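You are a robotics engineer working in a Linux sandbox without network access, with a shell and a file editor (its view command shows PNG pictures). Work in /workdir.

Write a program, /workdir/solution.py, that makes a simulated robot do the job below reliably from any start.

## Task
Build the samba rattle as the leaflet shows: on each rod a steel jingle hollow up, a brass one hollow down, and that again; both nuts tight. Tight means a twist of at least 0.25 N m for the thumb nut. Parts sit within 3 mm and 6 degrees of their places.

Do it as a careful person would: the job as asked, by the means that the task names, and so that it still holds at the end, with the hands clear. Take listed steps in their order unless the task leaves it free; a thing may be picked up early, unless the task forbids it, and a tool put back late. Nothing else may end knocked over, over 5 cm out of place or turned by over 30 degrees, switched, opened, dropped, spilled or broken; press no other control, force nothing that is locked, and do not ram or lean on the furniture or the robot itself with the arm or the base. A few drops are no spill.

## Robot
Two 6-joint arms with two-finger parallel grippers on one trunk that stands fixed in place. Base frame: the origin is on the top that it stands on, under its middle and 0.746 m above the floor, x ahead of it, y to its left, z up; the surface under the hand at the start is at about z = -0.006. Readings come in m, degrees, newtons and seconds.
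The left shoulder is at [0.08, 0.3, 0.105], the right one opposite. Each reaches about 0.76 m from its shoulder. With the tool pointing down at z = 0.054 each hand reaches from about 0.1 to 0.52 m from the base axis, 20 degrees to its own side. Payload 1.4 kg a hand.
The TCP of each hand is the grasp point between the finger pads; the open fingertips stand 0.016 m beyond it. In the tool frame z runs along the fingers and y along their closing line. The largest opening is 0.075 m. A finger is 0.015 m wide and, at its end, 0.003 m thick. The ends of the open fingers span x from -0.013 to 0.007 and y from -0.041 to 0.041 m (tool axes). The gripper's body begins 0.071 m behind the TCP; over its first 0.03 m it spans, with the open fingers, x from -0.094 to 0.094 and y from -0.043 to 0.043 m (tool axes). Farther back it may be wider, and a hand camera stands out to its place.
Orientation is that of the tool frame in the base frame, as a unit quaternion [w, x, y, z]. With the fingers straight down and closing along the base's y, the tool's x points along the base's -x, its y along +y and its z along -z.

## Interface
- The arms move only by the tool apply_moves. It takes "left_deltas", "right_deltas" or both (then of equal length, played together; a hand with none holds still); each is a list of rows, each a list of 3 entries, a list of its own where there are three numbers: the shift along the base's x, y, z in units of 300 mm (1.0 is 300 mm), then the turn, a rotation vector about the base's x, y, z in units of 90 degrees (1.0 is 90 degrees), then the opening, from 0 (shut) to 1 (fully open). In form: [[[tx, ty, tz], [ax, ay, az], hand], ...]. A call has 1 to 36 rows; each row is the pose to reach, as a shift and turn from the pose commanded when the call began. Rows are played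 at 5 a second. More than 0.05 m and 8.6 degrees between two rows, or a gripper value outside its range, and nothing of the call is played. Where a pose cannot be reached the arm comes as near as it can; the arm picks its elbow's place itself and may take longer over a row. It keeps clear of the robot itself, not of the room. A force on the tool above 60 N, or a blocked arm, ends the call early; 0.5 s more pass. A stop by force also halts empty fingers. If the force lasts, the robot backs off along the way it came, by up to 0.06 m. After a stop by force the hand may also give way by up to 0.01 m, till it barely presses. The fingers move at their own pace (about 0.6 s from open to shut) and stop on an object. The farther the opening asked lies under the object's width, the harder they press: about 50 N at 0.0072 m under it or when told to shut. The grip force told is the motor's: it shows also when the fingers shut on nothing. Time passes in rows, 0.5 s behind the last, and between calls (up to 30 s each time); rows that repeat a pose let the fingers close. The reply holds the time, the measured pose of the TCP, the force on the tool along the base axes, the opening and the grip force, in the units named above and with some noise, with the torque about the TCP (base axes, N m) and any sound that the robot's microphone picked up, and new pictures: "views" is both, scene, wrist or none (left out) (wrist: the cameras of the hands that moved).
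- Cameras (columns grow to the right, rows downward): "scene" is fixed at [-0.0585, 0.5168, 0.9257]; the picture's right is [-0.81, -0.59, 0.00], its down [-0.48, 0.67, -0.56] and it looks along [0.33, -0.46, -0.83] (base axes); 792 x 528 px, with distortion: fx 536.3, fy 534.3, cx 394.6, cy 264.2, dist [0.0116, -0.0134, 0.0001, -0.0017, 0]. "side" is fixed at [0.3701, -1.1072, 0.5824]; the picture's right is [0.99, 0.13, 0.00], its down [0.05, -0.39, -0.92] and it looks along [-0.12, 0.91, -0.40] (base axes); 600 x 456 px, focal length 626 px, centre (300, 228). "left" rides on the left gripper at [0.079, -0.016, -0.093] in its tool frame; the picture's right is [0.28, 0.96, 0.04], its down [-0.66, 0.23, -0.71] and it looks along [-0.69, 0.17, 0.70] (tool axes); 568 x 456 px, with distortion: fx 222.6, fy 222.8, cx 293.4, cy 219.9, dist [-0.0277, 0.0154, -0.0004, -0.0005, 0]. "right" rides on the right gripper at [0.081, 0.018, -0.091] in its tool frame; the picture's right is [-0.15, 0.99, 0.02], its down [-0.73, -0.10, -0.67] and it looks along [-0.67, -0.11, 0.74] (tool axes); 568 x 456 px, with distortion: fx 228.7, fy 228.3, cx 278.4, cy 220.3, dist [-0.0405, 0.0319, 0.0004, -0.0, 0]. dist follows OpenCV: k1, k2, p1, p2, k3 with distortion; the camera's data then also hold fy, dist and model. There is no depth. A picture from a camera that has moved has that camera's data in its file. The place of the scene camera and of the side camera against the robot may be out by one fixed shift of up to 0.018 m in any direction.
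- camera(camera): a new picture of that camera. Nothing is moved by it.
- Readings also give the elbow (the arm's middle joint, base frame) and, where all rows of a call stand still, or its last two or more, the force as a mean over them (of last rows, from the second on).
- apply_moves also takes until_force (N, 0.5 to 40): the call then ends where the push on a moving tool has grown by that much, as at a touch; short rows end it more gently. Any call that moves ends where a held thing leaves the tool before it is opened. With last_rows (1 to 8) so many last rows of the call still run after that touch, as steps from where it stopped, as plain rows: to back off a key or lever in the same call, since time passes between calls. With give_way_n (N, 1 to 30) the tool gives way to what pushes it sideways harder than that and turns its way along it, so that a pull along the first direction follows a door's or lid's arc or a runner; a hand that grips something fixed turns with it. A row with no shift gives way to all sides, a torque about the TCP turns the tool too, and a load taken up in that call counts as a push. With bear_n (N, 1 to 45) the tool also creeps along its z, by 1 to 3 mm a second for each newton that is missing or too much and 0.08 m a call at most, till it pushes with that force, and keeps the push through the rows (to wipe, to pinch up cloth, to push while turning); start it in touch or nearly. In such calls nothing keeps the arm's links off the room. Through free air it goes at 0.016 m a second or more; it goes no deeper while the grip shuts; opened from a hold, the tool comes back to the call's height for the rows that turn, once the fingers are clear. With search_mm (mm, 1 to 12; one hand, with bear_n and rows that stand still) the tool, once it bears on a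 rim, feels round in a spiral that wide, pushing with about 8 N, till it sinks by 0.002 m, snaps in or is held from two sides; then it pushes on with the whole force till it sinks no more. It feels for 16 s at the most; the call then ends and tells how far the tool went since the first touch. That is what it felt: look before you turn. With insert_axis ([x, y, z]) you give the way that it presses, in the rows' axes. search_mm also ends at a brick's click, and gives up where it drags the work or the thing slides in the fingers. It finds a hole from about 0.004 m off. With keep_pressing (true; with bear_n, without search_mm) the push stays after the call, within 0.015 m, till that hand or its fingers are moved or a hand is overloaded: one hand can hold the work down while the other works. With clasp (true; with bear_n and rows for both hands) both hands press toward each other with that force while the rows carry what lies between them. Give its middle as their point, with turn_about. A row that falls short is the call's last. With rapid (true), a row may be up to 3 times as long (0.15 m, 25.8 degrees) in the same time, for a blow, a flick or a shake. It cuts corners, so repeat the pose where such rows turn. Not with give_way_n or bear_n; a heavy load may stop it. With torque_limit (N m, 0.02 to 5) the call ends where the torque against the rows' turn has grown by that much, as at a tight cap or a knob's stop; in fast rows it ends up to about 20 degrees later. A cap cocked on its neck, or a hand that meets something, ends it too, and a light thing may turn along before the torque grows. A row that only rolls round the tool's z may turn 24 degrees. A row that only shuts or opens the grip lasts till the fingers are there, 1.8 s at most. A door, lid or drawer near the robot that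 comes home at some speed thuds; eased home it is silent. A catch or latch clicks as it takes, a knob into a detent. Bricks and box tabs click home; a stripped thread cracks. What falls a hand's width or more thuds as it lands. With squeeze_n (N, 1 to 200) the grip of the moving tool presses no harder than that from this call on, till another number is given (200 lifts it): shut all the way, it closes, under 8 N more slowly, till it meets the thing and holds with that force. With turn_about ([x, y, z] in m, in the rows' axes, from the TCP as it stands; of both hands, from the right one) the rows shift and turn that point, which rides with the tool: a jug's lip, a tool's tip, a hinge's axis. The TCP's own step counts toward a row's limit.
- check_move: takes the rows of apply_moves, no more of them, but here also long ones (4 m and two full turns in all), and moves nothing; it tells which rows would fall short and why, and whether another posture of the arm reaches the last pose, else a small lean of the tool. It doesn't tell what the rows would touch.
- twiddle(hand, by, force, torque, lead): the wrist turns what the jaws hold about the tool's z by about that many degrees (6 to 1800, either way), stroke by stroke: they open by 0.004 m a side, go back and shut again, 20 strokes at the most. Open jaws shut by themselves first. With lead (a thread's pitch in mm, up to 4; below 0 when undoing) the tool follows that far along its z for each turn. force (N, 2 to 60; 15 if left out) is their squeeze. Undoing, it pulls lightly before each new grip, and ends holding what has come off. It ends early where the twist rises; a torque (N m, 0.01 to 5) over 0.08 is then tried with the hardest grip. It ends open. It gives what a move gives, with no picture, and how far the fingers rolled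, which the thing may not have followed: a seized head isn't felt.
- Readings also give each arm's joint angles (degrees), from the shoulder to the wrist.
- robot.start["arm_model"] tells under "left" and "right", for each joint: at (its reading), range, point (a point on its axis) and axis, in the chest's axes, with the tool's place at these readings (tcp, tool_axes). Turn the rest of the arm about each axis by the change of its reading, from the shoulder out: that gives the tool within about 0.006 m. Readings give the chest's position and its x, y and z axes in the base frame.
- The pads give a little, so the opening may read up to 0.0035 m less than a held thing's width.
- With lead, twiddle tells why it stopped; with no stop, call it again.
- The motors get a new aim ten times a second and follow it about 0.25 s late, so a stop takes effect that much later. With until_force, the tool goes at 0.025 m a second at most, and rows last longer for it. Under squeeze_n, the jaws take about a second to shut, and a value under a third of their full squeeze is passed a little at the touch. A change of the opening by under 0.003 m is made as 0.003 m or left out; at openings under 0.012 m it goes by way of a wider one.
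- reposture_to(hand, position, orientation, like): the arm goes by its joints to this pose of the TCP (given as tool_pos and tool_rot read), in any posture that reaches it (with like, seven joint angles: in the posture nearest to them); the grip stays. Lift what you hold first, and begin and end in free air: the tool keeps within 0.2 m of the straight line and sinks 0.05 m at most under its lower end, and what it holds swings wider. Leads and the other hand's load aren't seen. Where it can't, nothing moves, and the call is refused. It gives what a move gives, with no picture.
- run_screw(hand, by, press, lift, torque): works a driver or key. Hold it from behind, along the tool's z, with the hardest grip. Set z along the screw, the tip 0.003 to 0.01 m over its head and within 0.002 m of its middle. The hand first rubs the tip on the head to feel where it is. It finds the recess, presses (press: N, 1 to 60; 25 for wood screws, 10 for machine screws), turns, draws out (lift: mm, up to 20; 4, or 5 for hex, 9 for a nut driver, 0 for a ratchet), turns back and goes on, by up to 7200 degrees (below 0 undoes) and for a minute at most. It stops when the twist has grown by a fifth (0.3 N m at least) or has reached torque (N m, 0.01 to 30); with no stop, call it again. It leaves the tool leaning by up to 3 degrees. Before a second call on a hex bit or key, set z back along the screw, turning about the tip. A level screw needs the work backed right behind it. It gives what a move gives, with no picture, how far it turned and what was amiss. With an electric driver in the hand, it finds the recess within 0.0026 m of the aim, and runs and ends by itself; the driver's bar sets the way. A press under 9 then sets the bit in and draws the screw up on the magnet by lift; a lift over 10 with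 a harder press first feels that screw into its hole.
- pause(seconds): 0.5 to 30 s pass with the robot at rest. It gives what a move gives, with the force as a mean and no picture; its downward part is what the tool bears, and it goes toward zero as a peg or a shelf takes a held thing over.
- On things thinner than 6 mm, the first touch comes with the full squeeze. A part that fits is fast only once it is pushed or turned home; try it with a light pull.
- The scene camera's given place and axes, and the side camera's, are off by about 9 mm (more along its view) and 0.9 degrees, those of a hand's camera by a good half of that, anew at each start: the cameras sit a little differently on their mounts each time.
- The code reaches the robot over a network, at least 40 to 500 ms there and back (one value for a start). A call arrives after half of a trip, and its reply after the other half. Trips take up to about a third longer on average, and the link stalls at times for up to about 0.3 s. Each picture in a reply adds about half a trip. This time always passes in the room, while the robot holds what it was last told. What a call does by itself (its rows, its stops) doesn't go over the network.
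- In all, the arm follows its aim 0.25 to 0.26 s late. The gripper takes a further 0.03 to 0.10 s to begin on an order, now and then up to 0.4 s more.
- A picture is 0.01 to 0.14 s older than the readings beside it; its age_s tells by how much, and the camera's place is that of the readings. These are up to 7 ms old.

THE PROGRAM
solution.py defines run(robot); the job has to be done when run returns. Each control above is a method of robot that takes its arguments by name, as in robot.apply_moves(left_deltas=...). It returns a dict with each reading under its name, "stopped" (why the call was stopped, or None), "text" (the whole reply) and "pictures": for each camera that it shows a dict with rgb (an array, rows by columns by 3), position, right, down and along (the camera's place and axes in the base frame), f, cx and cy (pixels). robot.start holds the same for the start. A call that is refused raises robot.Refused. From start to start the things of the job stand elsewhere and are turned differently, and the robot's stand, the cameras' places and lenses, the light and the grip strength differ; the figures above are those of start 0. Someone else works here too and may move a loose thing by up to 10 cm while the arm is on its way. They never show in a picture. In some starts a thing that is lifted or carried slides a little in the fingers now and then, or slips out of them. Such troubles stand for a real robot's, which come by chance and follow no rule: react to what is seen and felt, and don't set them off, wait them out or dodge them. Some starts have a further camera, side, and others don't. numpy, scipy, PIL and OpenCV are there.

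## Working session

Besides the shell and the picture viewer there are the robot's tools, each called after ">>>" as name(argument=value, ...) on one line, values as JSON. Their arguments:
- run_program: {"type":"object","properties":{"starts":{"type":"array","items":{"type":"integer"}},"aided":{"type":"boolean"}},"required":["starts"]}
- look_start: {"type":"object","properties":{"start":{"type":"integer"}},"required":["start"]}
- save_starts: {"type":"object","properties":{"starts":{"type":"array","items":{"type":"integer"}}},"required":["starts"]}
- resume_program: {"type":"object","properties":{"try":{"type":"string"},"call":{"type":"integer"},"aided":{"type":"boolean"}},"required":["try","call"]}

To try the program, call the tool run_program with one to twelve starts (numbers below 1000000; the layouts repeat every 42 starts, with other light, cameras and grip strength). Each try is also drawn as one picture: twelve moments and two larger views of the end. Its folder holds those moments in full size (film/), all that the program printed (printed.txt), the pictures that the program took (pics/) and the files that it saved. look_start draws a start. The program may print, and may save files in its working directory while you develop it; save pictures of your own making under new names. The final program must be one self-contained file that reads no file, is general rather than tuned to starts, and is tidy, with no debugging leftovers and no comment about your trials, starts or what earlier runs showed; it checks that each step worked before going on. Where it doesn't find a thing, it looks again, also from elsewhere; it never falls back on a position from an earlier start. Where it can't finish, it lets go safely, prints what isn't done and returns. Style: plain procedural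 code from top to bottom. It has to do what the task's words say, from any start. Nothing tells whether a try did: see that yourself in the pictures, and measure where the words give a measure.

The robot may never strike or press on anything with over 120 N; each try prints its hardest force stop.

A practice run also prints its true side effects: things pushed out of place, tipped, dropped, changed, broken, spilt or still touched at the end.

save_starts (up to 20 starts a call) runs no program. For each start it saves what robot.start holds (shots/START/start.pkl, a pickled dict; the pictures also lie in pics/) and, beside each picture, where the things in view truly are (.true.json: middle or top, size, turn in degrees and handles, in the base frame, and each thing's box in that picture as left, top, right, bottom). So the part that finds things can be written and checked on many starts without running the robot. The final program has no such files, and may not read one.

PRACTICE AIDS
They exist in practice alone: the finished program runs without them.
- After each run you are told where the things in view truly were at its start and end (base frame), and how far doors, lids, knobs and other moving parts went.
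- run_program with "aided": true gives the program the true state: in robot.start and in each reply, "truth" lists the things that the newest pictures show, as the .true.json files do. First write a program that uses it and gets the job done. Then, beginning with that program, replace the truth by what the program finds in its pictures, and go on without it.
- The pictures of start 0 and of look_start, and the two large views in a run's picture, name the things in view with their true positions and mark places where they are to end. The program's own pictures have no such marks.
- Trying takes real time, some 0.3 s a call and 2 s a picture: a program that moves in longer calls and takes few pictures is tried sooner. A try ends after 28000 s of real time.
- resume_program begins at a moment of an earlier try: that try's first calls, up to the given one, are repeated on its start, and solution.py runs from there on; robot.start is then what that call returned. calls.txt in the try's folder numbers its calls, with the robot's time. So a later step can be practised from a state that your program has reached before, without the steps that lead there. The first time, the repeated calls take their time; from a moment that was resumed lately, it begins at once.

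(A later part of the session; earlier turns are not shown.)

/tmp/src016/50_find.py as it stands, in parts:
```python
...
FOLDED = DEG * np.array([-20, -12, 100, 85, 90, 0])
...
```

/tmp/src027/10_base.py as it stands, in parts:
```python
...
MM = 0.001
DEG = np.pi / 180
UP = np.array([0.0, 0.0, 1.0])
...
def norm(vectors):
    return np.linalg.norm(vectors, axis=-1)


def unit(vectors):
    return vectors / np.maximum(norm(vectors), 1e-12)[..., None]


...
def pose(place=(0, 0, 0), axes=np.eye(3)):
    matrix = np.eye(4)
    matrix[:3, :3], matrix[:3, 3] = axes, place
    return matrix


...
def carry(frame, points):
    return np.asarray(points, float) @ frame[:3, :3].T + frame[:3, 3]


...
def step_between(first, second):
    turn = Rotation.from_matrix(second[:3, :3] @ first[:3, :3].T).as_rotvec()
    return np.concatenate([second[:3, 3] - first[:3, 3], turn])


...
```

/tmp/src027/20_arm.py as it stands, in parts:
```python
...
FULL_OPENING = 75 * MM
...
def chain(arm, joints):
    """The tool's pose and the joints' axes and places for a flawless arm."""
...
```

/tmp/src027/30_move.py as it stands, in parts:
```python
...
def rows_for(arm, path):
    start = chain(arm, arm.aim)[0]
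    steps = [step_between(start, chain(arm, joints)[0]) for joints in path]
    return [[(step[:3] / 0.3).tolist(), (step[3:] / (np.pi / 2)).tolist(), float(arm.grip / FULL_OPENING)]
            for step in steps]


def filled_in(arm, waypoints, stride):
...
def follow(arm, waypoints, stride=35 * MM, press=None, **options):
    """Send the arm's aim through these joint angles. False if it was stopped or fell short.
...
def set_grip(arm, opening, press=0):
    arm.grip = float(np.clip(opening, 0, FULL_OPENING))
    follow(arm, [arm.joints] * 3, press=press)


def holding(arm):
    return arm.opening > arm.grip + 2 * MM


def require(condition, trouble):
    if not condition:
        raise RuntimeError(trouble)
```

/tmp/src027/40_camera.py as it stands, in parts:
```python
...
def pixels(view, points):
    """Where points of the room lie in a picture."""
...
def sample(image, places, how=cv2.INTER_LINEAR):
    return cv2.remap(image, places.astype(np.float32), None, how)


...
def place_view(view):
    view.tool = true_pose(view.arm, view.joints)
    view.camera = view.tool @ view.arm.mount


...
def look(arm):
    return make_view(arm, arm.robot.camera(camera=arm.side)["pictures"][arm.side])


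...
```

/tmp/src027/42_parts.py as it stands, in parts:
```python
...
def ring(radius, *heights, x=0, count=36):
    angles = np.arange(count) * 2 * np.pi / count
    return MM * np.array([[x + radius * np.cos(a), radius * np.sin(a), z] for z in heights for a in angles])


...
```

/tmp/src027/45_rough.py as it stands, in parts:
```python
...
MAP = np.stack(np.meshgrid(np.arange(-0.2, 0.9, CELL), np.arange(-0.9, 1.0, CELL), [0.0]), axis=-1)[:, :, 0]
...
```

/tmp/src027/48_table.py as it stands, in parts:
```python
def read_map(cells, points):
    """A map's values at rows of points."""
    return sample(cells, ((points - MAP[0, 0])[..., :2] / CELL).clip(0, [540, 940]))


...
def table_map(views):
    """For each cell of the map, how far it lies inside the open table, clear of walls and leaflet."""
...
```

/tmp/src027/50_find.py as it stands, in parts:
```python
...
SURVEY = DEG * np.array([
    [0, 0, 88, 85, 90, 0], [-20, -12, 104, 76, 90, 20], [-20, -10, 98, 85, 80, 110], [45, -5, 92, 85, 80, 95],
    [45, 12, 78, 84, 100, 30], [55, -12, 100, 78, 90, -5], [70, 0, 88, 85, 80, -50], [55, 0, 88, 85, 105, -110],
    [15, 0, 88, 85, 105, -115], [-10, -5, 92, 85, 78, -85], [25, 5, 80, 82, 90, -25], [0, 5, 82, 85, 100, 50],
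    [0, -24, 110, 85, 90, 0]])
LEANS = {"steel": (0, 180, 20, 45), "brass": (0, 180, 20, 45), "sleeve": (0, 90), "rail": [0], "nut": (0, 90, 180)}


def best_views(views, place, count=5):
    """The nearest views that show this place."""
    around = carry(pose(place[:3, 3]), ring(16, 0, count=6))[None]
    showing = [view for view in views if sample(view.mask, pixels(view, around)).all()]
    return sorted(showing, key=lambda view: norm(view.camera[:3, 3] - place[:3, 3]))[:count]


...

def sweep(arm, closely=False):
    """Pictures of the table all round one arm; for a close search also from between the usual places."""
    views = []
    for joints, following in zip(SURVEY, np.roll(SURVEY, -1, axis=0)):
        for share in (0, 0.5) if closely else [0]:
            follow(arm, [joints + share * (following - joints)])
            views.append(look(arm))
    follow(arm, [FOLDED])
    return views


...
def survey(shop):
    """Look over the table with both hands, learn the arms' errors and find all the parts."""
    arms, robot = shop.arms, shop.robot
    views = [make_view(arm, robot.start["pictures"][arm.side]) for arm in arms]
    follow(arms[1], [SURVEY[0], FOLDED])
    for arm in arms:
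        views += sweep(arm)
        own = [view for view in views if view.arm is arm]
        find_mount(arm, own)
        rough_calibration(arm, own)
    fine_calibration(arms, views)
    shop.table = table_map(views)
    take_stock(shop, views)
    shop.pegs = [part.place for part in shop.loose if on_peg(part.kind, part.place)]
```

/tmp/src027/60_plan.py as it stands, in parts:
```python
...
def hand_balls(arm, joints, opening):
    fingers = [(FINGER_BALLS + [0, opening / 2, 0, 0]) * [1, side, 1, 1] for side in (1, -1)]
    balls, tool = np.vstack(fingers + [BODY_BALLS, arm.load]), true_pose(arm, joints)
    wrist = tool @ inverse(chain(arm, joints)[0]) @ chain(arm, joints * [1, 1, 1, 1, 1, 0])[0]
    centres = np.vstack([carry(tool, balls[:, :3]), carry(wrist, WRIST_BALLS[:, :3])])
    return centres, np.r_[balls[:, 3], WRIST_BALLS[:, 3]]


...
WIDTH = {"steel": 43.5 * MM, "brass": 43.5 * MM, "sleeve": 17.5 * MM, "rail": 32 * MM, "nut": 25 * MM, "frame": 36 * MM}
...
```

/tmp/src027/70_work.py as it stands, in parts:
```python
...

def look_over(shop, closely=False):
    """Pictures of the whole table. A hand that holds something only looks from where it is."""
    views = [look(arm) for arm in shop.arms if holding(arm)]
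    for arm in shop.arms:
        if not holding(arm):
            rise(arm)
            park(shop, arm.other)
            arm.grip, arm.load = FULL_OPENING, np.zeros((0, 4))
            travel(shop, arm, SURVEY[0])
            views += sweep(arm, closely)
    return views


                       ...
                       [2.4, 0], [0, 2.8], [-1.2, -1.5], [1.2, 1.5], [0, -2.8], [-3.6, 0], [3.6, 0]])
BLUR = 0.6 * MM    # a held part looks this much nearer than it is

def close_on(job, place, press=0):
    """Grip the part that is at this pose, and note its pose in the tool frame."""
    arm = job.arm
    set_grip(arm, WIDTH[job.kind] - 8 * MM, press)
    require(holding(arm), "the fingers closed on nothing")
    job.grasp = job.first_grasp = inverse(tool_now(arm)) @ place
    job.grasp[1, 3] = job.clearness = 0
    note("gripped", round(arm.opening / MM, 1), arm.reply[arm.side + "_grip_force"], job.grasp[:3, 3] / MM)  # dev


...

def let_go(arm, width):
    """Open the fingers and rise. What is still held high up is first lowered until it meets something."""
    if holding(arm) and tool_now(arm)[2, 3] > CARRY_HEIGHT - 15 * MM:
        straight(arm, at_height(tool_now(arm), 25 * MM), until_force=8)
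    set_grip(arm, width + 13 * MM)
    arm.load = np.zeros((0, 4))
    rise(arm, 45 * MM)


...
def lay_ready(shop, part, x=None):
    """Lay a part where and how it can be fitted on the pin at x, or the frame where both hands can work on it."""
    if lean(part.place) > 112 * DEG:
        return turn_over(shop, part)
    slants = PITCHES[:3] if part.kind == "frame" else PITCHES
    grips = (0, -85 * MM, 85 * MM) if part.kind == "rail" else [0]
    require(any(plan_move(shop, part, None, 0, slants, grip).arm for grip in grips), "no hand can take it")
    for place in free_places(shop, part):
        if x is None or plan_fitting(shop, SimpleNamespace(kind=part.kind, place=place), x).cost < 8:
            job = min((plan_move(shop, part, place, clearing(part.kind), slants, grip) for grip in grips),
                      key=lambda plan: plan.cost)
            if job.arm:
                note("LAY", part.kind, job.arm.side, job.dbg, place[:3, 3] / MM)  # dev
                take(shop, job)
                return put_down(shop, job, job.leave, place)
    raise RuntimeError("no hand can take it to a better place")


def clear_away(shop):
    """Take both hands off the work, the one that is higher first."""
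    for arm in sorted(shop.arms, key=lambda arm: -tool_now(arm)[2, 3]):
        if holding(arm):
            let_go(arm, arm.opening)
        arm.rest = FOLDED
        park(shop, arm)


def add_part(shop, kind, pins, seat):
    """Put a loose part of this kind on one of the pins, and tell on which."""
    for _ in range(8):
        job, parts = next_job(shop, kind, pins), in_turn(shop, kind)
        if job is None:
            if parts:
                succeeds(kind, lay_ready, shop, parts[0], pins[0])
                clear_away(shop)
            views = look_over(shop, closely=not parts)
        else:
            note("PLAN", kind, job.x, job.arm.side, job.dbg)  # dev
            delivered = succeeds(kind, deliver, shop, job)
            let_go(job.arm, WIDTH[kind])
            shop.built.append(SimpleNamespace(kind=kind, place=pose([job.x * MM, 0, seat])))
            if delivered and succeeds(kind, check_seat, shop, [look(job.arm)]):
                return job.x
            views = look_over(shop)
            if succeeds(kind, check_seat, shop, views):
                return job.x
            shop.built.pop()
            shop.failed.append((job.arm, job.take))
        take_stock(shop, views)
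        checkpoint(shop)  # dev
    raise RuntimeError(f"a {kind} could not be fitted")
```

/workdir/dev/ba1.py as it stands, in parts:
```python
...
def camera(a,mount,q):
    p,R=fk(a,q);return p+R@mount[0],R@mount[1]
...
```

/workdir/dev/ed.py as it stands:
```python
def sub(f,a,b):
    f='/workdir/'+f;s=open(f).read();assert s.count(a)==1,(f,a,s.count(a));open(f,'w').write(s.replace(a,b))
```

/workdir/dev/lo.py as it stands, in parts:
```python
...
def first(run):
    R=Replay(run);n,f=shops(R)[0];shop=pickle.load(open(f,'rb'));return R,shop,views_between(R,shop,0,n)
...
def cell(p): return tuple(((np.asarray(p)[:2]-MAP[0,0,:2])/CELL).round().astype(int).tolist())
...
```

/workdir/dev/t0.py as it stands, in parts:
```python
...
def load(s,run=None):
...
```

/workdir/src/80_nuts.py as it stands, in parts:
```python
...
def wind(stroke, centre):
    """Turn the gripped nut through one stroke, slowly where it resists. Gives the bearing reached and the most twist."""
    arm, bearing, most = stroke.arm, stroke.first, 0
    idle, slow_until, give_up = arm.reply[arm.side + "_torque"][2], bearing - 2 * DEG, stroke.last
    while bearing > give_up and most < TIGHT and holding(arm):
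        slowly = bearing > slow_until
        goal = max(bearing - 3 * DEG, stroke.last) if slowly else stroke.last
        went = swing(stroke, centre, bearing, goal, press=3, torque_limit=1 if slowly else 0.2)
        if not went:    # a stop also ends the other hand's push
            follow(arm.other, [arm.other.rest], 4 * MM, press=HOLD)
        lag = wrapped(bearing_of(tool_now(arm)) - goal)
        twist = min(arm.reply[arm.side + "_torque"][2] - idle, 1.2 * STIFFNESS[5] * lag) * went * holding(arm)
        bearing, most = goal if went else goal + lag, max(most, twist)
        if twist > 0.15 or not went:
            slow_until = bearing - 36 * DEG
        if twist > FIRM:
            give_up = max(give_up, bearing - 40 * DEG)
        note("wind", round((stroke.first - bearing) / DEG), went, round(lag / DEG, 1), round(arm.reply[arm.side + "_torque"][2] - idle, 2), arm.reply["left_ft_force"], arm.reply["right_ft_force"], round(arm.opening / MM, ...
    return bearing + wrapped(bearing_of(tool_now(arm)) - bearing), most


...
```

View /tmp/a.png

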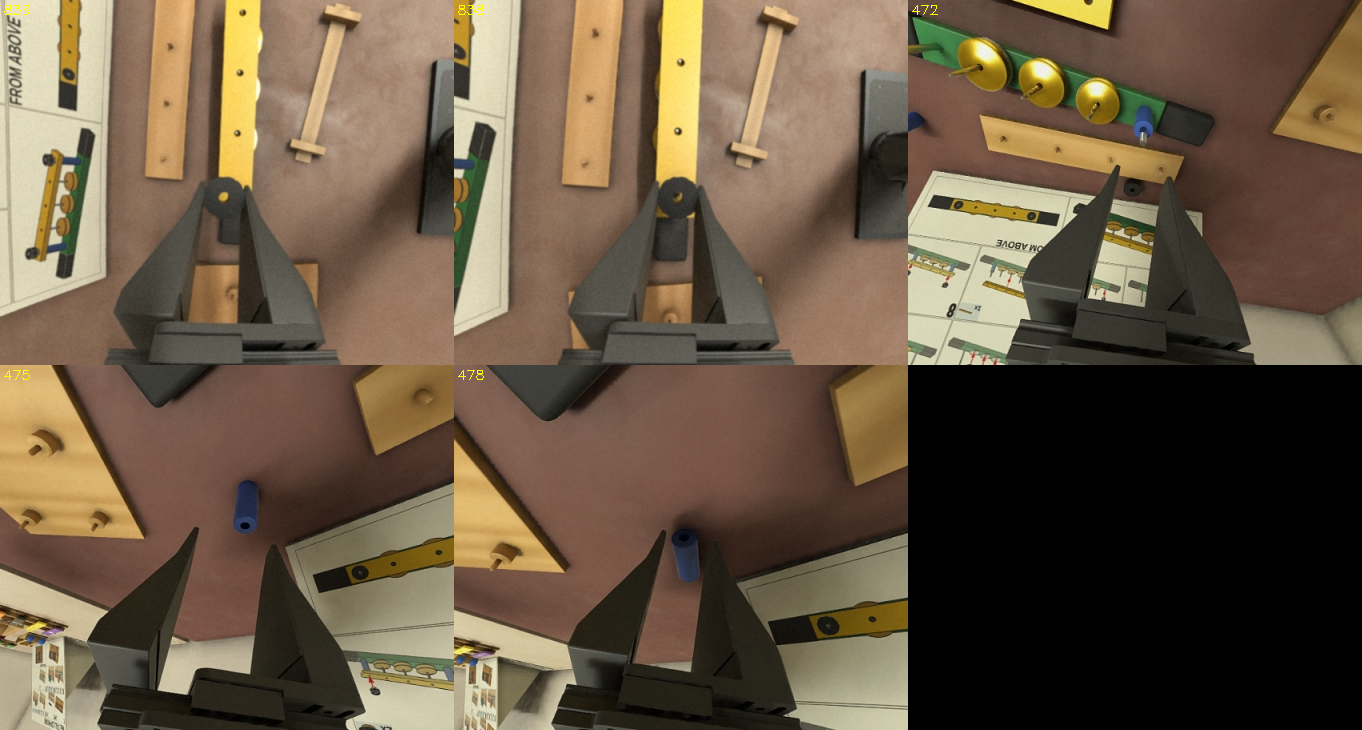

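```bash
cd /workdir && python - <<'EOF'
exec(open('dev/ed.py').read())
f='src/50_find.py'
sub(f,'''    [0, -24, 110, 85, 90, 0]])
''','''    [0, -24, 110, 85, 90, 0]])
CLOSE_SURVEY = np.vstack([np.linspace(a, b, 2, endpoint=False) for a, b in zip(SURVEY, np.roll(SURVEY, -1, axis=0))])
OUTWARD = DEG * np.array([[-50, -14, 102, 85, 90, -10], [-50, -14, 102, 85, 90, 55]])
''')
sub(f,'''def best_views(views, place, count=5):
    """The nearest views that show this place."""
    around = carry(pose(place[:3, 3]), ring(16, 0, count=6))[None]
    showing = [view for view in views if sample(view.mask, pixels(view, around)).all()]
''','''def shows(view, place):
    """Whether a place is in a view, and hidden neither by the hand nor by the robot's mast and shoulders."""
    sight = np.linspace(place[:2, 3], view.camera[:2, 3], 40)[:, None]
    stands = [view.arm.points[0, :2], view.arm.other.points[0, :2], [0, 0]]
    around = carry(pose(place[:3, 3]), ring(16, 0, count=6))[None]
    return norm(sight - stands).min() > 45 * MM and sample(view.mask, pixels(view, around)).all()


def best_views(views, place, count=5):
    """The nearest views that show this place."""
    showing = [view for view in views if shows(view, place)]
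''')
sub(f,'''def sweep(arm, closely=False):
    """Pictures of the table all round one arm; for a close search also from between the usual places."""
    views = []
    for joints, following in zip(SURVEY, np.roll(SURVEY, -1, axis=0)):
        for share in (0, 0.5) if closely else [0]:
            follow(arm, [joints + share * (following - joints)])
            views.append(look(arm))
    follow(arm, [FOLDED])
    return views
''','''def sweep(arm, postures):
    """Pictures from one arm in each of these postures."""
    views = []
    for joints in postures:
        follow(arm, [joints])
        views.append(look(arm))
    follow(arm, [FOLDED])
    return views


def outward(shop, arm):
    """The postures for a look beside the robot, if the table goes on there."""
    return [joints for joints in OUTWARD
            if read_map(shop.table, hand_balls(arm, joints, FULL_OPENING)[0][None]).min() > 50 * MM]
''')
sub(f,'views += sweep(arm)\n','views += sweep(arm, SURVEY)\n')
sub(f,'''    shop.table = table_map(views)
''','''    shop.table = table_map(views)
    for arm in arms:
        views += sweep(arm, outward(shop, arm))
''')
f='src/70_work.py'
sub(f,'def look_over(shop, closely=False):','def look_over(shop, postures=SURVEY):')
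sub(f,'sweep(arm, closely)','sweep(arm, [*postures, *outward(shop, arm)])')
sub(f,'look_over(shop, closely=not parts)','look_over(shop, SURVEY if parts else CLOSE_SURVEY)')
sub(f,'''    grips = (0, -85 * MM, 85 * MM) if part.kind == "rail" else [0]
''','''    grips = RAIL_GRIPS if part.kind == "rail" else [0]
''')
sub(f,'''BLUR = 0.6''','''RAIL_GRIPS = MM * np.array([0, -40, 40, -114, 114])    # clear of the cross bars of its stand
BLUR = 0.6''')
sub(f,'''    require(holding(arm), "the fingers closed on nothing")
''','''    require(holding(arm), "the fingers closed on nothing")
    require(arm.opening < WIDTH[job.kind] + 4 * MM, "the fingers closed on something wider")
''')
sub(f,'''    set_grip(arm, width + 13 * MM)
''','''    set_grip(arm, max(width, arm.opening * holding(arm)) + 13 * MM)
''')
sub(f,'def let_go(arm, width):','def let_go(arm, width=0):')
sub(f,'let_go(arm, arm.opening)','let_go(arm)')
f='src/30_move.py'
sub(f,'''    steps = [step_between(start, chain(arm, joints)[0]) for joints in path]
''','''    steps = [step_between(start, chain(arm, joints)[0]) for joints in path]
    for before, step in zip(steps, steps[1:]):
        if norm(step[3:] - before[3:]) > np.pi:    # the turn goes on past half a circle
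            step[3:] -= 2 * np.pi * unit(step[3:])
''')
f='src/80_nuts.py'
sub(f,'goal = max(bearing - 3 * DEG, stroke.last) if slowly else stroke.last','goal = max(bearing - (3 if slowly else 36) * DEG, stroke.last)')
EOF
grep -n "outward" src/*.py | cut -c1-120
cat > /tmp/t2.py <<'EOF'
exec(open('/workdir/dev/lo.py').read())
import json
R,shop,V=first('027_start147')
for a in shop.arms:
    for j in OUTWARD:
        v=SimpleNamespace(**vars([v for v in V if v.arm is a][3]));v.joints=j;place_view(v);V.append(v)
G=MAP[::5,::5]+UP*0.02
n=np.zeros(G.shape[:2])
for v in V:
    ok=np.ones(G.shape[:2],bool)
    for o in ring(16,0,count=6): ok&=sample(v.mask,pixels(v,G+o))>0
    S=np.linspace(G[...,:2],v.camera[:2,3]+0*G[...,:2],40)
    for st in (v.arm.points[0,:2],v.arm.other.points[0,:2],[0,0]): ok&=norm(S-st).min(0)>0.045
    n+=ok&(norm(G-v.camera[:3,3])<0.5)
im=cv2.applyColorMap((np.clip(n,0,5)*50).astype(np.uint8),cv2.COLORMAP_JET)
im=cv2.resize(im,MAP.shape[1::-1],interpolation=cv2.INTER_NEAREST)
for f in glob.glob('/workdir/shots/*/pics/*.true.json'):
    for t in json.load(open(f)).get('things',[]):
        if any(k in t.get('name','') for k in('sleeve','nut','jingle','rail')): cv2.circle(im,cell(t.get('centre') or t.get('top')),2,(255,255,255),-1)
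cv2.imwrite('/tmp/a.png',im)
out=[]
for s in range(42):
    fs=sorted(glob.glob(f'/workdir/runs/*_start{s}/shop55.pkl'))
    if fs:
        sh=pickle.load(open(fs[-1],'rb'))
        if not hasattr(sh,'table'): continue
        far=[max([a.mirror*p.place[1,3] for p in sh.loose]) for a in sh.arms]
        out.append(f"{s}:{[len(outward(sh,a)) for a in sh.arms]} {far[0]:.2f} {far[1]:.2f}")
print(' | '.join(out))
EOF
python /tmp/t2.py
```

```text
src/40_camera.py:5:# The fingers' outlines as a hand's camera sees them, with y measured outward from the pad.
src/42_parts.py:76:    """For each piece that shows: its colour, and points, pixels and outward normals along its outlin
src/47_fine.py:17:        outward = np.where(np.abs(rim) >= [125 * MM, 17 * MM, 1], np.sign(rim), 0)
src/47_fine.py:21:        outward, turns = unit(rim), [0]
src/47_fine.py:29:        inner, outer = [np.round((rim + side * outward) @ rot(-UP * turn) / CELL).astype(int) @ [1, le
src/50_find.py:158:def outward(shop, arm):
src/50_find.py:185:        views += sweep(arm, outward(shop, arm))
src/60_plan.py:7:# The hand as balls: x, y, z and radius. A finger's y is measured outward from its pad.
src/60_plan.py:100:    """Joint angles at a height over a tool pose, with the hand tipped or moved outward as far as tha
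src/60_plan.py:102:    outward = unit((high[:3, 3] - arm.points[0]) * [1, 1, 0])
src/60_plan.py:104:        goal = nudged(high, np.r_[outward * shift, np.cross(outward, UP) * pitch])
src/70_work.py:71:            views += sweep(arm, [*postures, *outward(shop, arm)])Traceback (most recent call last):
  File "/tmp/t2.py", line 28, in <module>
    out.append(f"{s}:{[len(outward(sh,a)) for a in sh.arms]} {far[0]:.2f} {far[1]:.2f}")
                           ~~~~~~~^^^^^^
  File "<string>", line 957, in outward
  File "<string>", line 1006, in hand_balls
AttributeError: 'types.SimpleNamespace' object has no attribute 'load'
```

View /tmp/a.png

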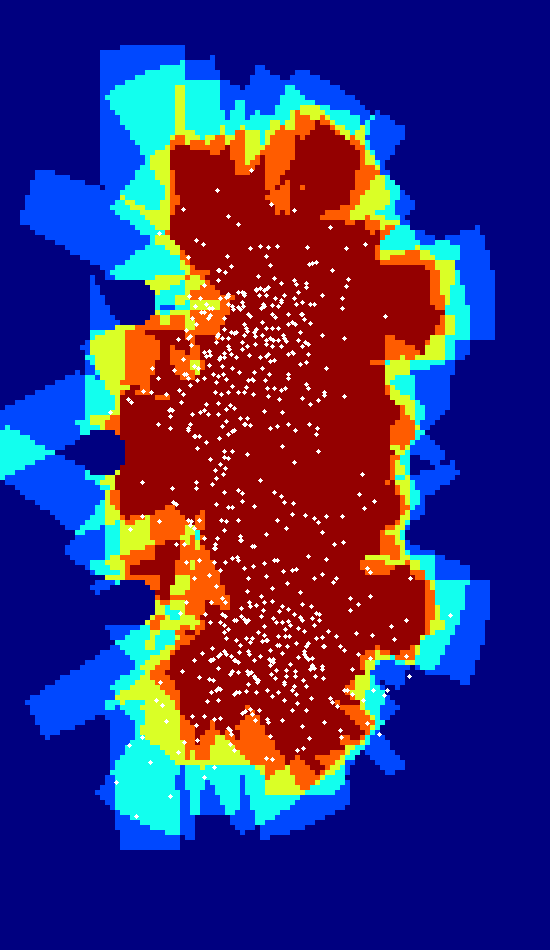

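```bash
cd /workdir && sed -i 's/outward(shop, arm)/side_looks(shop, arm)/; s/OUTWARD/SIDE_LOOKS/' src/50_find.py src/70_work.py && cat > /tmp/t2.py <<'EOF'
exec(open('/workdir/dev/lo.py').read())
out=[]
for s in range(42):
    fs=sorted(glob.glob(f'/workdir/runs/*_start{s}/shop55.pkl')+glob.glob(f'/workdir/runs/*_start{s+126}/shop55.pkl'))
    if fs:
        sh=pickle.load(open(fs[-1],'rb'))
        if not hasattr(sh,'table'): continue
        for a in sh.arms: a.load=np.zeros((0,4))
        far=[max([a.mirror*p.place[1,3] for p in sh.loose]) for a in sh.arms]
        out.append(f"{s}:{[len(side_looks(sh,a)) for a in sh.arms]} {far[0]:.2f} {far[1]:.2f}")
print(' | '.join(out))
EOF
python /tmp/t2.py; ./build.sh; cp -r src /tmp/src028
```

```text
0:[2, 0] 0.48 0.33 | 1:[2, 0] 0.46 0.38 | 2:[2, 2] 0.46 0.30 | 3:[2, 2] 0.35 0.41 | 4:[1, 0] 0.48 0.25 | 5:[2, 0] 0.53 0.29 | 6:[1, 0] 0.48 0.22 | 7:[1, 0] 0.61 0.21 | 8:[2, 1] 0.43 0.32 | 9:[2, 2] 0.32 0.47 | 10:[0, 2] 0.22 0.48 | 11:[2, 2] 0.45 0.31 | 12:[0, 2] 0.48 0.22 | 13:[0, 2] 0.19 0.56 | 14:[0, 0] 0.52 0.19 | 15:[2, 2] 0.41 0.36 | 16:[2, 2] 0.37 0.33 | 17:[2, 0] 0.49 0.29 | 18:[2, 0] 0.62 0.18 | 19:[2, 0] 0.58 0.18 | 20:[2, 2] 0.41 0.33 | 21:[2, 0] 0.54 0.14 | 22:[2, 2] 0.31 0.37 | 23:[2, 0] 0.55 0.23 | 24:[2, 0] 0.49 0.29 | 25:[1, 0] 0.64 0.13 | 26:[2, 0] 0.73 0.09 | 27:[1, 0] 0.56 0.23 | 28:[2, 1] 0.48 0.32 | 29:[0, 0] 0.61 0.19 | 30:[0, 0] 0.54 0.19 | 31:[1, 0] 0.48 0.30 | 32:[1, 1] 0.50 0.41 | 34:[2, 0] 0.59 0.16 | 35:[1, 1] 0.38 0.34 | 36:[1, 1] 0.41 0.39 | 38:[1, 2] 0.42 0.32 | 39:[1, 1] 0.40 0.36 | 40:[1, 0] 0.50 0.30 | 41:[1, 0] 0.58 0.15
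```

>>> run_program(starts=[189,194,153,154,155,156,157,158,159,160])

```text
start 189: the program ran to its end; ended at 1922 s after 1286 calls; force stops 0; side effects: none; picture: runs/028_start189/film.png
truly, at the start (base frame, m): rattle frame middle [0.295, 0.21, 0.04], turned -78.0 degrees; steel jingle middle [0.131, 0.542, 0.018], turned 75.0 degrees; steel jingle middle [0.208, 0.533, 0.018], turned 74.0 degrees; steel jingle middle [0.285, 0.526, 0.018], turned 69.0 degrees; steel jingle middle [0.121, 0.463, 0.018], turned -111.0 degrees; steel jingle middle [0.198, 0.454, 0.018], turned -89.0 degrees; steel jingle middle [0.275, 0.444, 0.018], turned -93.0 degrees; brass jingle middle [0.279, -0.063, 0.017], turned 93.0 degrees; brass jingle middle [0.355, -0.047, 0.017], turned 107.0 degrees; brass jingle middle [0.432, -0.032, 0.017], turned -83.0 degrees; brass jingle middle [0.295, -0.141, 0.017], turned 77.0 degrees; brass jingle middle [0.371, -0.125, 0.017], turned 104.0 degrees; brass jingle middle [0.447, -0.11, 0.017], turned 93.0 degrees; top rail middle [0.227, 0.197, 0.015], turned -66.0 degrees; spacer sleeve middle [0.058, 0.59, 0.018], turned -166.0 degrees; spacer sleeve middle [0.084, 0.064, 0.018], turned 49.0 degrees
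truly, at the end (base frame, m): rattle frame middle [0.308, 0.197, 0.04], turned -80.0 degrees; steel jingle middle [0.318, 0.142, 0.016], turned -50.0 degrees; steel jingle middle [0.298, 0.253, 0.016], turned 4.0 degrees; steel jingle middle [0.308, 0.198, 0.016], turned 15.0 degrees; steel jingle middle [0.297, 0.253, 0.026], turned 150.0 degrees; steel jingle middle [0.308, 0.198, 0.026], turned -149.0 degrees; steel jingle middle [0.318, 0.142, 0.026], turned -178.0 degrees; brass jingle middle [0.298, 0.252, 0.031], turned 109.0 degrees; brass jingle middle [0.308, 0.198, 0.031], turned 122.0 degrees; brass jingle middle [0.318, 0.142, 0.031], turned -89.0 degrees; brass jingle middle [0.298, 0.252, 0.021], turned 112.0 degrees; brass jingle middle [0.308, 0.198, 0.021], turned 131.0 degrees; brass jingle middle [0.318, 0.143, 0.021], turned 93.0 degrees; top rail middle [0.307, 0.197, 0.064], turned -80.0 degrees; spacer sleeve middle [0.326, 0.092, 0.036], turned 56.0 degrees; spacer sleeve middle [0.29, 0.302, 0.036], turned 118.0 degrees
brass: the hand does not get over the pin
brass: it is not down
The rattle is built and both nuts are tight.
cpu 131

start 194: the program ran to its end; ended at 2339 s after 1901 calls; force stops 0; side effects: none; picture: runs/028_start194/film.png
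truly, at the start (base frame, m): rattle frame middle [0.256, 0.319, 0.038], turned -74.0 degrees; steel jingle middle [0.073, 0.733, 0.016], turned 46.0 degrees; steel jingle middle [0.14, 0.693, 0.016], turned -93.0 degrees; steel jingle middle [0.207, 0.654, 0.016], turned 53.0 degrees; steel jingle middle [0.032, 0.664, 0.016], turned 44.0 degrees; steel jingle middle [0.1, 0.625, 0.016], turned -106.0 degrees; steel jingle middle [0.167, 0.585, 0.016], turned -120.0 degrees; brass jingle middle [0.19, -0.028, 0.015], turned -78.0 degrees; brass jingle middle [0.255, 0.016, 0.015], turned 130.0 degrees; brass jingle middle [0.32, 0.06, 0.015], turned 110.0 degrees; brass jingle middle [0.236, -0.094, 0.015], turned 144.0 degrees; brass jingle middle [0.3, -0.05, 0.015], turned -59.0 degrees; brass jingle middle [0.365, -0.007, 0.015], turned 114.0 degrees; top rail middle [0.16, 0.326, 0.013], turned 100.0 degrees; spacer sleeve middle [0.343, 0.277, 0.024], turned 160.0 degrees; spacer sleeve middle [0.295, 0.402, 0.024], turned -69.0 degrees
truly, at the end (base frame, m): rattle frame middle [0.245, 0.32, 0.038], turned -72.0 degrees; steel jingle middle [0.245, 0.319, 0.014], turned -37.0 degrees; steel jingle middle [0.261, 0.266, 0.014], turned 149.0 degrees; steel jingle middle [0.229, 0.373, 0.024], turned -22.0 degrees; steel jingle middle [0.245, 0.32, 0.024], turned 177.0 degrees; steel jingle middle [0.262, 0.266, 0.024], turned 132.0 degrees; brass jingle middle [0.228, 0.373, 0.019], turned -17.0 degrees; brass jingle middle [0.229, 0.373, 0.029], turned 178.0 degrees; brass jingle middle [0.261, 0.266, 0.029], turned 98.0 degrees; brass jingle middle [0.261, 0.266, 0.019], turned 160.0 degrees; brass jingle middle [0.245, 0.319, 0.019], turned 5.0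 degrees; brass jingle middle [0.245, 0.319, 0.029], turned 134.0 degrees; top rail middle [0.244, 0.319, 0.062], turned -72.0 degrees; spacer sleeve middle [0.277, 0.219, 0.034], turned 137.0 degrees; spacer sleeve middle [0.213, 0.421, 0.034], turned -54.0 degrees; thumb nut middle [0.213, 0.421, 0.075], turned 93.0 degrees
steel: it is not down
rail: it catches on the posts
frame: the frame is not where it was
rail: it catches on the posts
rail: it was put back
rail: the frame is not where it was
The rattle is built and both nuts are tight.
cpu 123

start 153: the program ran to its end; ended at 2222 s after 1436 calls; force stops 0; side effects: none; picture: runs/028_start153/film.png
truly, at the start (base frame, m): rattle frame middle [0.318, 0.183, 0.036], turned -95.0 degrees; steel jingle middle [0.257, 0.556, 0.014], turned 90.0 degrees; steel jingle middle [0.334, 0.538, 0.014], turned 92.0 degrees; steel jingle middle [0.411, 0.52, 0.014], turned 70.0 degrees; steel jingle middle [0.239, 0.478, 0.014], turned 90.0 degrees; steel jingle middle [0.315, 0.459, 0.014], turned -96.0 degrees; steel jingle middle [0.39, 0.442, 0.014], turned 65.0 degrees; brass jingle middle [0.278, -0.156, 0.012], turned 97.0 degrees; brass jingle middle [0.348, -0.123, 0.012], turned 103.0 degrees; brass jingle middle [0.419, -0.091, 0.012], turned 114.0 degrees; brass jingle middle [0.31, -0.228, 0.012], turned -77.0 degrees; brass jingle middle [0.383, -0.197, 0.012], turned -62.0 degrees; brass jingle middle [0.452, -0.163, 0.012], turned -62.0 degrees; top rail middle [0.189, 0.257, 0.011], turned 72.0 degrees; spacer sleeve middle [0.282, 0.331, 0.014], turned 137.0 degrees; spacer sleeve middle [0.389, 0.329, 0.014], turned -76.0 degrees
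truly, at the end (base frame, m): rattle frame middle [0.314, 0.194, 0.036], turned -93.0 degrees; steel jingle middle [0.313, 0.195, 0.012], turned 14.0 degrees; steel jingle middle [0.316, 0.251, 0.012], turned 23.0 degrees; steel jingle middle [0.311, 0.139, 0.012], turned -25.0 degrees; steel jingle middle [0.314, 0.194, 0.022], turned 36.0 degrees; steel jingle middle [0.317, 0.251, 0.022], turned -154.0 degrees; steel jingle middle [0.311, 0.138, 0.022], turned -23.0 degrees; brass jingle middle [0.317, 0.25, 0.027], turned 117.0 degrees; brass jingle middle [0.314, 0.194, 0.027], turned 121.0 degrees; brass jingle middle [0.31, 0.138, 0.027], turned 112.0 degrees; brass jingle middle [0.317, 0.25, 0.017], turned -26.0 degrees; brass jingle middle [0.314, 0.194, 0.017], turned -11.0 degrees; brass jingle middle [0.311, 0.138, 0.017], turned -33.0 degrees; top rail middle [0.314, 0.195, 0.06], turned 87.0 degrees; spacer sleeve middle [0.308, 0.088, 0.032], turned 73.0 degrees; spacer sleeve middle [0.319, 0.3, 0.032], turned -21.0 degrees
brass: the fingers met something
brass: it is not on the frame
brass: the hand does not get over the pin
sleeve: the hand did not get there
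sleeve: it has to be found again
sleeve: it is not on the frame
The rattle is built and both nuts are tight.
cpu 167

start 154: the program ran to its end; ended at 1949 s after 1130 calls; force stops 0; side effects: none; picture: runs/028_start154/film.png
truly, at the start (base frame, m): rattle frame middle [0.273, 0.089, 0.044], turned -94.0 degrees; steel jingle middle [0.236, 0.476, 0.022], turned -77.0 degrees; steel jingle middle [0.314, 0.464, 0.022], turned -76.0 degrees; steel jingle middle [0.39, 0.452, 0.022], turned -113.0 degrees; steel jingle middle [0.224, 0.395, 0.022], turned -120.0 degrees; steel jingle middle [0.302, 0.384, 0.022], turned 62.0 degrees; steel jingle middle [0.378, 0.373, 0.022], turned 86.0 degrees; brass jingle middle [0.212, -0.188, 0.02], turned -77.0 degrees; brass jingle middle [0.285, -0.216, 0.02], turned 83.0 degrees; brass jingle middle [0.357, -0.244, 0.02], turned 69.0 degrees; brass jingle middle [0.183, -0.263, 0.02], turned -99.0 degrees; brass jingle middle [0.256, -0.291, 0.02], turned -97.0 degrees; brass jingle middle [0.329, -0.319, 0.02], turned 75.0 degrees; top rail middle [0.191, 0.064, 0.018], turned 81.0 degrees; spacer sleeve middle [0.332, 0.252, 0.022], turned 36.0 degrees; spacer sleeve middle [0.404, -0.103, 0.022], turned 92.0 degrees
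truly, at the end (base frame, m): rattle frame middle [0.269, 0.087, 0.044], turned -95.0 degrees; steel jingle middle [0.269, 0.088, 0.02], turned 178.0 degrees; steel jingle middle [0.274, 0.144, 0.02], turned -129.0 degrees; steel jingle middle [0.264, 0.032, 0.02], turned 153.0 degrees; steel jingle middle [0.274, 0.144, 0.03], turned -173.0 degrees; steel jingle middle [0.27, 0.088, 0.03], turned -16.0 degrees; steel jingle middle [0.265, 0.031, 0.03], turned 0.0 degrees; brass jingle middle [0.265, 0.032, 0.035], turned -75.0 degrees; brass jingle middle [0.275, 0.143, 0.035], turned 125.0 degrees; brass jingle middle [0.27, 0.088, 0.035], turned 121.0 degrees; brass jingle middle [0.27, 0.087, 0.025], turned -12.0 degrees; brass jingle middle [0.265, 0.032, 0.025], turned -89.0 degrees; brass jingle middle [0.275, 0.143, 0.025], turned 138.0 degrees; top rail middle [0.269, 0.088, 0.067], turned 85.0 degrees; spacer sleeve middle [0.278, 0.193, 0.039], turned 42.0 degrees; spacer sleeve middle [0.26, -0.018, 0.039], turned 109.0 degrees
The rattle is built and both nuts are tight.
cpu 117

start 155: the program ran to its end; ended at 3449 s after 4105 calls; force stops 0; side effects: none; picture: runs/028_start155/film.png
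truly, at the start (base frame, m): rattle frame middle [0.201, 0.404, 0.036], turned 170.0 degrees; steel jingle middle [0.194, 0.58, 0.014], turned 108.0 degrees; steel jingle middle [0.269, 0.6, 0.014], turned -80.0 degrees; steel jingle middle [0.344, 0.618, 0.014], turned 100.0 degrees; steel jingle middle [0.214, 0.502, 0.014], turned 95.0 degrees; steel jingle middle [0.29, 0.522, 0.014], turned 93.0 degrees; steel jingle middle [0.365, 0.541, 0.014], turned 108.0 degrees; brass jingle middle [0.29, -0.053, 0.012], turned -115.0 degrees; brass jingle middle [0.364, -0.077, 0.012], turned 50.0 degrees; brass jingle middle [0.437, -0.101, 0.012], turned 61.0 degrees; brass jingle middle [0.265, -0.127, 0.012], turned 64.0 degrees; brass jingle middle [0.338, -0.152, 0.012], turned 51.0 degrees; brass jingle middle [0.413, -0.177, 0.012], turned 86.0 degrees; top rail middle [0.28, 0.171, 0.01], turned 83.0 degrees; spacer sleeve middle [0.526, 0.499, 0.014], turned 48.0 degrees; spacer sleeve middle [0.294, 0.009, 0.014], turned 47.0 degrees
truly, at the end (base frame, m): rattle frame middle [0.137, 0.021, 0.036], turned 69.0 degrees; steel jingle middle [0.137, 0.02, 0.022], turned -37.0 degrees; steel jingle middle [0.137, 0.02, 0.012], turned -17.0 degrees; steel jingle middle [0.157, 0.072, 0.022], turned 24.0 degrees; steel jingle middle [0.116, -0.033, 0.012], turned -11.0 degrees; brass jingle middle [0.157, 0.072, 0.027], turned -108.0 degrees; brass jingle middle [0.137, 0.02, 0.027], turned 128.0 degrees; brass jingle middle [0.117, -0.033, 0.017], turned 22.0 degrees; brass jingle middle [0.116, -0.032, 0.027], turned 37.0 degrees; brass jingle middle [0.157, 0.072, 0.017], turned 28.0 degrees; brass jingle middle [0.137, 0.02, 0.017], turned 15.0 degrees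; top rail middle [0.137, 0.02, 0.059], turned 69.0 degrees; spacer sleeve middle [0.174, 0.119, 0.032], turned -11.0 degrees; spacer sleeve middle [0.099, -0.079, 0.032], turned 110.0 degrees; thumb nut middle [0.1, -0.079, 0.072], turned 69.0 degrees; thumb nut middle [0.174, 0.12, 0.072], turned -84.0 degrees
brass: the frame is not where it was
brass: it is not where it was
brass: it is not on the frame
rail: it slipped out of the fingers
rail: it has to be found again
rail: the frame is not where it was
nut: the hand does not get over the pin
The rattle is built and both nuts are tight.
cpu 232

start 156: the program ran to its end; ended at 1847 s after 1381 calls; force stops 0; side effects: none; picture: runs/028_start156/film.png
truly, at the start (base frame, m): rattle frame middle [0.355, 0.149, 0.037], turned -126.0 degrees; steel jingle middle [0.534, 0.546, 0.015], turned -178.0 degrees; steel jingle middle [0.575, 0.479, 0.015], turned -135.0 degrees; steel jingle middle [0.613, 0.412, 0.015], turned 22.0 degrees; steel jingle middle [0.465, 0.505, 0.015], turned 21.0 degrees; steel jingle middle [0.505, 0.438, 0.015], turned 16.0 degrees; steel jingle middle [0.543, 0.371, 0.015], turned -142.0 degrees; brass jingle middle [0.14, -0.068, 0.013], turned 71.0 degrees; brass jingle middle [0.213, -0.093, 0.013], turned -93.0 degrees; brass jingle middle [0.288, -0.117, 0.013], turned -96.0 degrees; brass jingle middle [0.115, -0.143, 0.013], turned -126.0 degrees; brass jingle middle [0.188, -0.168, 0.013], turned -108.0 degrees; brass jingle middle [0.262, -0.192, 0.013], turned -98.0 degrees; top rail middle [0.281, 0.18, 0.011], turned 55.0 degrees; spacer sleeve middle [0.539, 0.244, 0.015], turned 143.0 degrees; spacer sleeve middle [0.468, 0.189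, 0.015], turned 37.0 degrees
truly, at the end (base frame, m): rattle frame middle [0.344, 0.166, 0.037], turned -126.0 degrees; steel jingle middle [0.344, 0.167, 0.013], turned 127.0 degrees; steel jingle middle [0.377, 0.211, 0.013], turned -132.0 degrees; steel jingle middle [0.377, 0.211, 0.023], turned 33.0 degrees; steel jingle middle [0.344, 0.165, 0.023], turned -179.0 degrees; brass jingle middle [0.377, 0.211, 0.028], turned 171.0 degrees; brass jingle middle [0.31, 0.121, 0.028], turned -32.0 degrees; brass jingle middle [0.344, 0.167, 0.028], turned -35.0 degrees; brass jingle middle [0.344, 0.167, 0.018], turned -100.0 degrees; brass jingle middle [0.377, 0.211, 0.018], turned -9.0 degrees; brass jingle middle [0.311, 0.121, 0.018], turned -112.0 degrees; top rail middle [0.344, 0.166, 0.06], turned 54.0 degrees; spacer sleeve middle [0.281, 0.08, 0.033], turned 129.0 degrees; spacer sleeve middle [0.406, 0.252, 0.033], turned 46.0 degrees; thumb nut middle [0.407, 0.252, 0.073], turned -18.0 degrees; thumb nut middle [0.282, 0.081, 0.073], turned -16.0 degrees
steel: the fingers met something
steel: it is not on the frame
The rattle is built and both nuts are tight.
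cpu 148

start 157: the program ran to its end; ended at 2565 s after 1690 calls; force stops 0; side effects: none; picture: runs/028_start157/film.png
truly, at the start (base frame, m): rattle frame middle [0.346, 0.093, 0.039], turned -98.0 degrees; steel jingle middle [0.293, 0.482, 0.017], turned 92.0 degrees; steel jingle middle [0.369, 0.468, 0.017], turned -81.0 degrees; steel jingle middle [0.446, 0.455, 0.017], turned 78.0 degrees; steel jingle middle [0.278, 0.403, 0.017], turned -96.0 degrees; steel jingle middle [0.355, 0.39, 0.017], turned 50.0 degrees; steel jingle middle [0.433, 0.376, 0.017], turned -94.0 degrees; brass jingle middle [0.332, -0.211, 0.016], turned 69.0 degrees; brass jingle middle [0.41, -0.217, 0.016], turned 80.0 degrees; brass jingle middle [0.489, -0.223, 0.016], turned -89.0 degrees; brass jingle middle [0.326, -0.292, 0.016], turned 106.0 degrees; brass jingle middle [0.405, -0.296, 0.016], turned -67.0 degrees; brass jingle middle [0.483, -0.303, 0.016], turned 97.0 degrees; top rail middle [0.249, 0.16, 0.014], turned 82.0 degrees; spacer sleeve middle [0.445, 0.165, 0.025], turned 161.0 degrees; spacer sleeve middle [0.242, -0.112, 0.017], turned 165.0 degrees
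truly, at the end (base frame, m): rattle frame middle [0.34, 0.099, 0.039], turned -99.0 degrees; steel jingle middle [0.341, 0.099, 0.015], turned 30.0 degrees; steel jingle middle [0.35, 0.155, 0.015], turned -139.0 degrees; steel jingle middle [0.331, 0.044, 0.015], turned -20.0 degrees; steel jingle middle [0.35, 0.154, 0.025], turned -152.0 degrees; steel jingle middle [0.331, 0.044, 0.025], turned -42.0 degrees; steel jingle middle [0.341, 0.099, 0.025], turned -160.0 degrees; brass jingle middle [0.35, 0.154, 0.03], turned 152.0 degrees; brass jingle middle [0.331, 0.043, 0.03], turned 86.0 degrees; brass jingle middle [0.34, 0.098, 0.03], turned -52.0 degrees; brass jingle middle [0.331, 0.042, 0.02], turned 124.0 degrees; brass jingle middle [0.349, 0.153, 0.02], turned -16.0 degrees; brass jingle middle [0.341, 0.099, 0.02], turned 151.0 degrees; top rail middle [0.34, 0.099, 0.063], turned 81.0 degrees; spacer sleeve middle [0.323, -0.006, 0.035], turned 131.0 degrees; spacer sleeve middle [0.358, 0.203, 0.035], turned -147.0 degrees
brass: it did not go on
The rattle is built and both nuts are tight.
cpu 165

start 158: the program ran to its end; ended at 2027 s after 1296 calls; force stops 0; side effects: none; picture: runs/028_start158/film.png
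truly, at the start (base frame, m): rattle frame middle [0.301, 0.09, 0.04], turned -89.0 degrees; steel jingle middle [0.247, 0.402, 0.018], turned -64.0 degrees; steel jingle middle [0.307, 0.452, 0.018], turned -68.0 degrees; steel jingle middle [0.368, 0.501, 0.018], turned -28.0 degrees; steel jingle middle [0.297, 0.34, 0.018], turned 131.0 degrees; steel jingle middle [0.358, 0.389, 0.018], turned -59.0 degrees; steel jingle middle [0.419, 0.438, 0.018], turned -40.0 degrees; brass jingle middle [0.264, -0.164, 0.016], turned 90.0 degrees; brass jingle middle [0.34, -0.178, 0.016], turned 73.0 degrees; brass jingle middle [0.417, -0.193, 0.016], turned -99.0 degrees; brass jingle middle [0.249, -0.242, 0.016], turned 95.0 degrees; brass jingle middle [0.325, -0.257, 0.016], turned -86.0 degrees; brass jingle middle [0.402, -0.272, 0.016], turned -116.0 degrees; top rail middle [0.177, 0.141, 0.014], turned 92.0 degrees; spacer sleeve middle [0.24, 0.24, 0.018], turned 12.0 degrees; spacer sleeve middle [0.319, -0.409, 0.018], turned -79.0 degrees
truly, at the end (base frame, m): rattle frame middle [0.293, 0.081, 0.04], turned -87.0 degrees; steel jingle middle [0.289, 0.137, 0.026], turned -113.0 degrees; steel jingle middle [0.29, 0.138, 0.016], turned -115.0 degrees; steel jingle middle [0.294, 0.082, 0.016], turned -114.0 degrees; steel jingle middle [0.296, 0.025, 0.026], turned 56.0 degrees; steel jingle middle [0.292, 0.081, 0.026], turned -132.0 degrees; steel jingle middle [0.295, 0.026, 0.016], turned -113.0 degrees; brass jingle middle [0.292, 0.081, 0.031], turned 113.0 degrees; brass jingle middle [0.29, 0.136, 0.031], turned 112.0 degrees; brass jingle middle [0.296, 0.025, 0.031], turned -76.0 degrees; brass jingle middle [0.296, 0.025, 0.021], turned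 74.0 degrees; brass jingle middle [0.289, 0.137, 0.021], turned -31.0 degrees; brass jingle middle [0.293, 0.082, 0.021], turned -64.0 degrees; top rail middle [0.293, 0.081, 0.063], turned 93.0 degrees; spacer sleeve middle [0.287, 0.187, 0.035], turned -8.0 degrees; spacer sleeve middle [0.298, -0.025, 0.035], turned -18.0 degrees
nut: the hand does not get over the pin
The rattle is built and both nuts are tight.
cpu 129

start 159: the program ran to its end; ended at 2095 s after 1560 calls; force stops 0; side effects: none; picture: runs/028_start159/film.png
truly, at the start (base frame, m): rattle frame middle [0.332, 0.035, 0.044], turned -91.0 degrees; steel jingle middle [0.263, 0.442, 0.022], turned 73.0 degrees; steel jingle middle [0.34, 0.43, 0.022], turned -105.0 degrees; steel jingle middle [0.417, 0.418, 0.022], turned -93.0 degrees; steel jingle middle [0.249, 0.364, 0.022], turned -82.0 degrees; steel jingle middle [0.327, 0.352, 0.022], turned 85.0 degrees; steel jingle middle [0.403, 0.339, 0.022], turned -110.0 degrees; brass jingle middle [0.217, -0.285, 0.02], turned 91.0 degrees; brass jingle middle [0.287, -0.253, 0.02], turned 123.0 degrees; brass jingle middle [0.357, -0.219, 0.02], turned 95.0 degrees; brass jingle middle [0.25, -0.357, 0.02], turned 108.0 degrees; brass jingle middle [0.32, -0.324, 0.02], turned 132.0 degrees; brass jingle middle [0.392, -0.292, 0.02], turned 125.0 degrees; top rail middle [0.247, 0.085, 0.018], turned 86.0 degrees; spacer sleeve middle [0.145, 0.076, 0.022], turned -48.0 degrees; spacer sleeve middle [0.375, -0.053, 0.022], turned 8.0 degrees
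truly, at the end (base frame, m): rattle frame middle [0.328, 0.04, 0.044], turned -91.0 degrees; steel jingle middle [0.329, 0.04, 0.02], turned -23.0 degrees; steel jingle middle [0.329, 0.096, 0.02], turned -153.0 degrees; steel jingle middle [0.327, -0.016, 0.02], turned -176.0 degrees; steel jingle middle [0.329, 0.039, 0.03], turned -159.0 degrees; steel jingle middle [0.327, -0.016, 0.03], turned 9.0 degrees; steel jingle middle [0.33, 0.096, 0.03], turned -139.0 degrees; brass jingle middle [0.328, 0.039, 0.025], turned -179.0 degrees; brass jingle middle [0.328, 0.04, 0.035], turned -167.0 degrees; brass jingle middle [0.327, -0.017, 0.035], turned 106.0 degrees; brass jingle middle [0.33, 0.095, 0.035], turned -150.0 degrees; brass jingle middle [0.328, -0.017, 0.025], turned 153.0 degrees; brass jingle middle [0.33, 0.096, 0.025], turned -164.0 degrees; top rail middle [0.328, 0.04, 0.067], turned 89.0 degrees; spacer sleeve middle [0.326, -0.066, 0.04], turned -96.0 degrees; spacer sleeve middle [0.33, 0.146, 0.04], turned 23.0 degrees
brass: it is not where it was
brass: it is not on the frame
nut: it is not where it was
nut: it is not on the frame
The rattle is built and both nuts are tight.
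cpu 232

start 160: the program ran to its end; ended at 1568 s after 1249 calls; force stops 0; side effects: none; picture: runs/028_start160/film.png
truly, at the start (base frame, m): rattle frame middle [0.299, 0.19, 0.037], turned -84.0 degrees; steel jingle middle [0.124, 0.511, 0.015], turned 130.0 degrees; steel jingle middle [0.192, 0.55, 0.015], turned 129.0 degrees; steel jingle middle [0.26, 0.588, 0.015], turned -30.0 degrees; steel jingle middle [0.163, 0.441, 0.015], turned -61.0 degrees; steel jingle middle [0.232, 0.48, 0.015], turned -66.0 degrees; steel jingle middle [0.299, 0.518, 0.015], turned -65.0 degrees; brass jingle middle [0.176, -0.04, 0.013], turned -121.0 degrees; brass jingle middle [0.252, -0.058, 0.013], turned 59.0 degrees; brass jingle middle [0.328, -0.078, 0.013], turned 79.0 degrees; brass jingle middle [0.158, -0.119, 0.013], turned -111.0 degrees; brass jingle middle [0.232, -0.137, 0.013], turned 62.0 degrees; brass jingle middle [0.307, -0.155, 0.013], turned -88.0 degrees; top rail middle [0.188, 0.155, 0.011], turned -97.0 degrees; spacer sleeve middle [0.348, 0.22, 0.015], turned 139.0 degrees; spacer sleeve middle [0.452, 0.131, 0.015], turned 111.0 degrees
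truly, at the end (base frame, m): rattle frame middle [0.294, 0.195, 0.037], turned -83.0 degrees; steel jingle middle [0.287, 0.25, 0.013], turned 39.0 degrees; steel jingle middle [0.301, 0.14, 0.013], turned 2.0 degrees; steel jingle middle [0.294, 0.194, 0.013], turned -93.0 degrees; steel jingle middle [0.286, 0.251, 0.023], turned -143.0 degrees; steel jingle middle [0.301, 0.14, 0.023], turned -173.0 degrees; steel jingle middle [0.293, 0.195, 0.023], turned -117.0 degrees; brass jingle middle [0.301, 0.139, 0.028], turned -116.0 degrees; brass jingle middle [0.286, 0.251, 0.028], turned 88.0 degrees; brass jingle middle [0.293, 0.195, 0.028], turned 111.0 degrees; brass jingle middle [0.287, 0.25, 0.018], turned -49.0 degrees; brass jingle middle [0.293, 0.195, 0.018], turned 135.0 degrees; brass jingle middle [0.301, 0.139, 0.018], turned -75.0 degrees; top rail middle [0.294, 0.195, 0.06], turned -83.0 degrees; spacer sleeve middle [0.308, 0.089, 0.032], turned 119.0 degrees; spacer sleeve middle [0.28, 0.3, 0.032], turned -110.0 degrees
The rattle is built and both nuts are tight.
cpu 112
```

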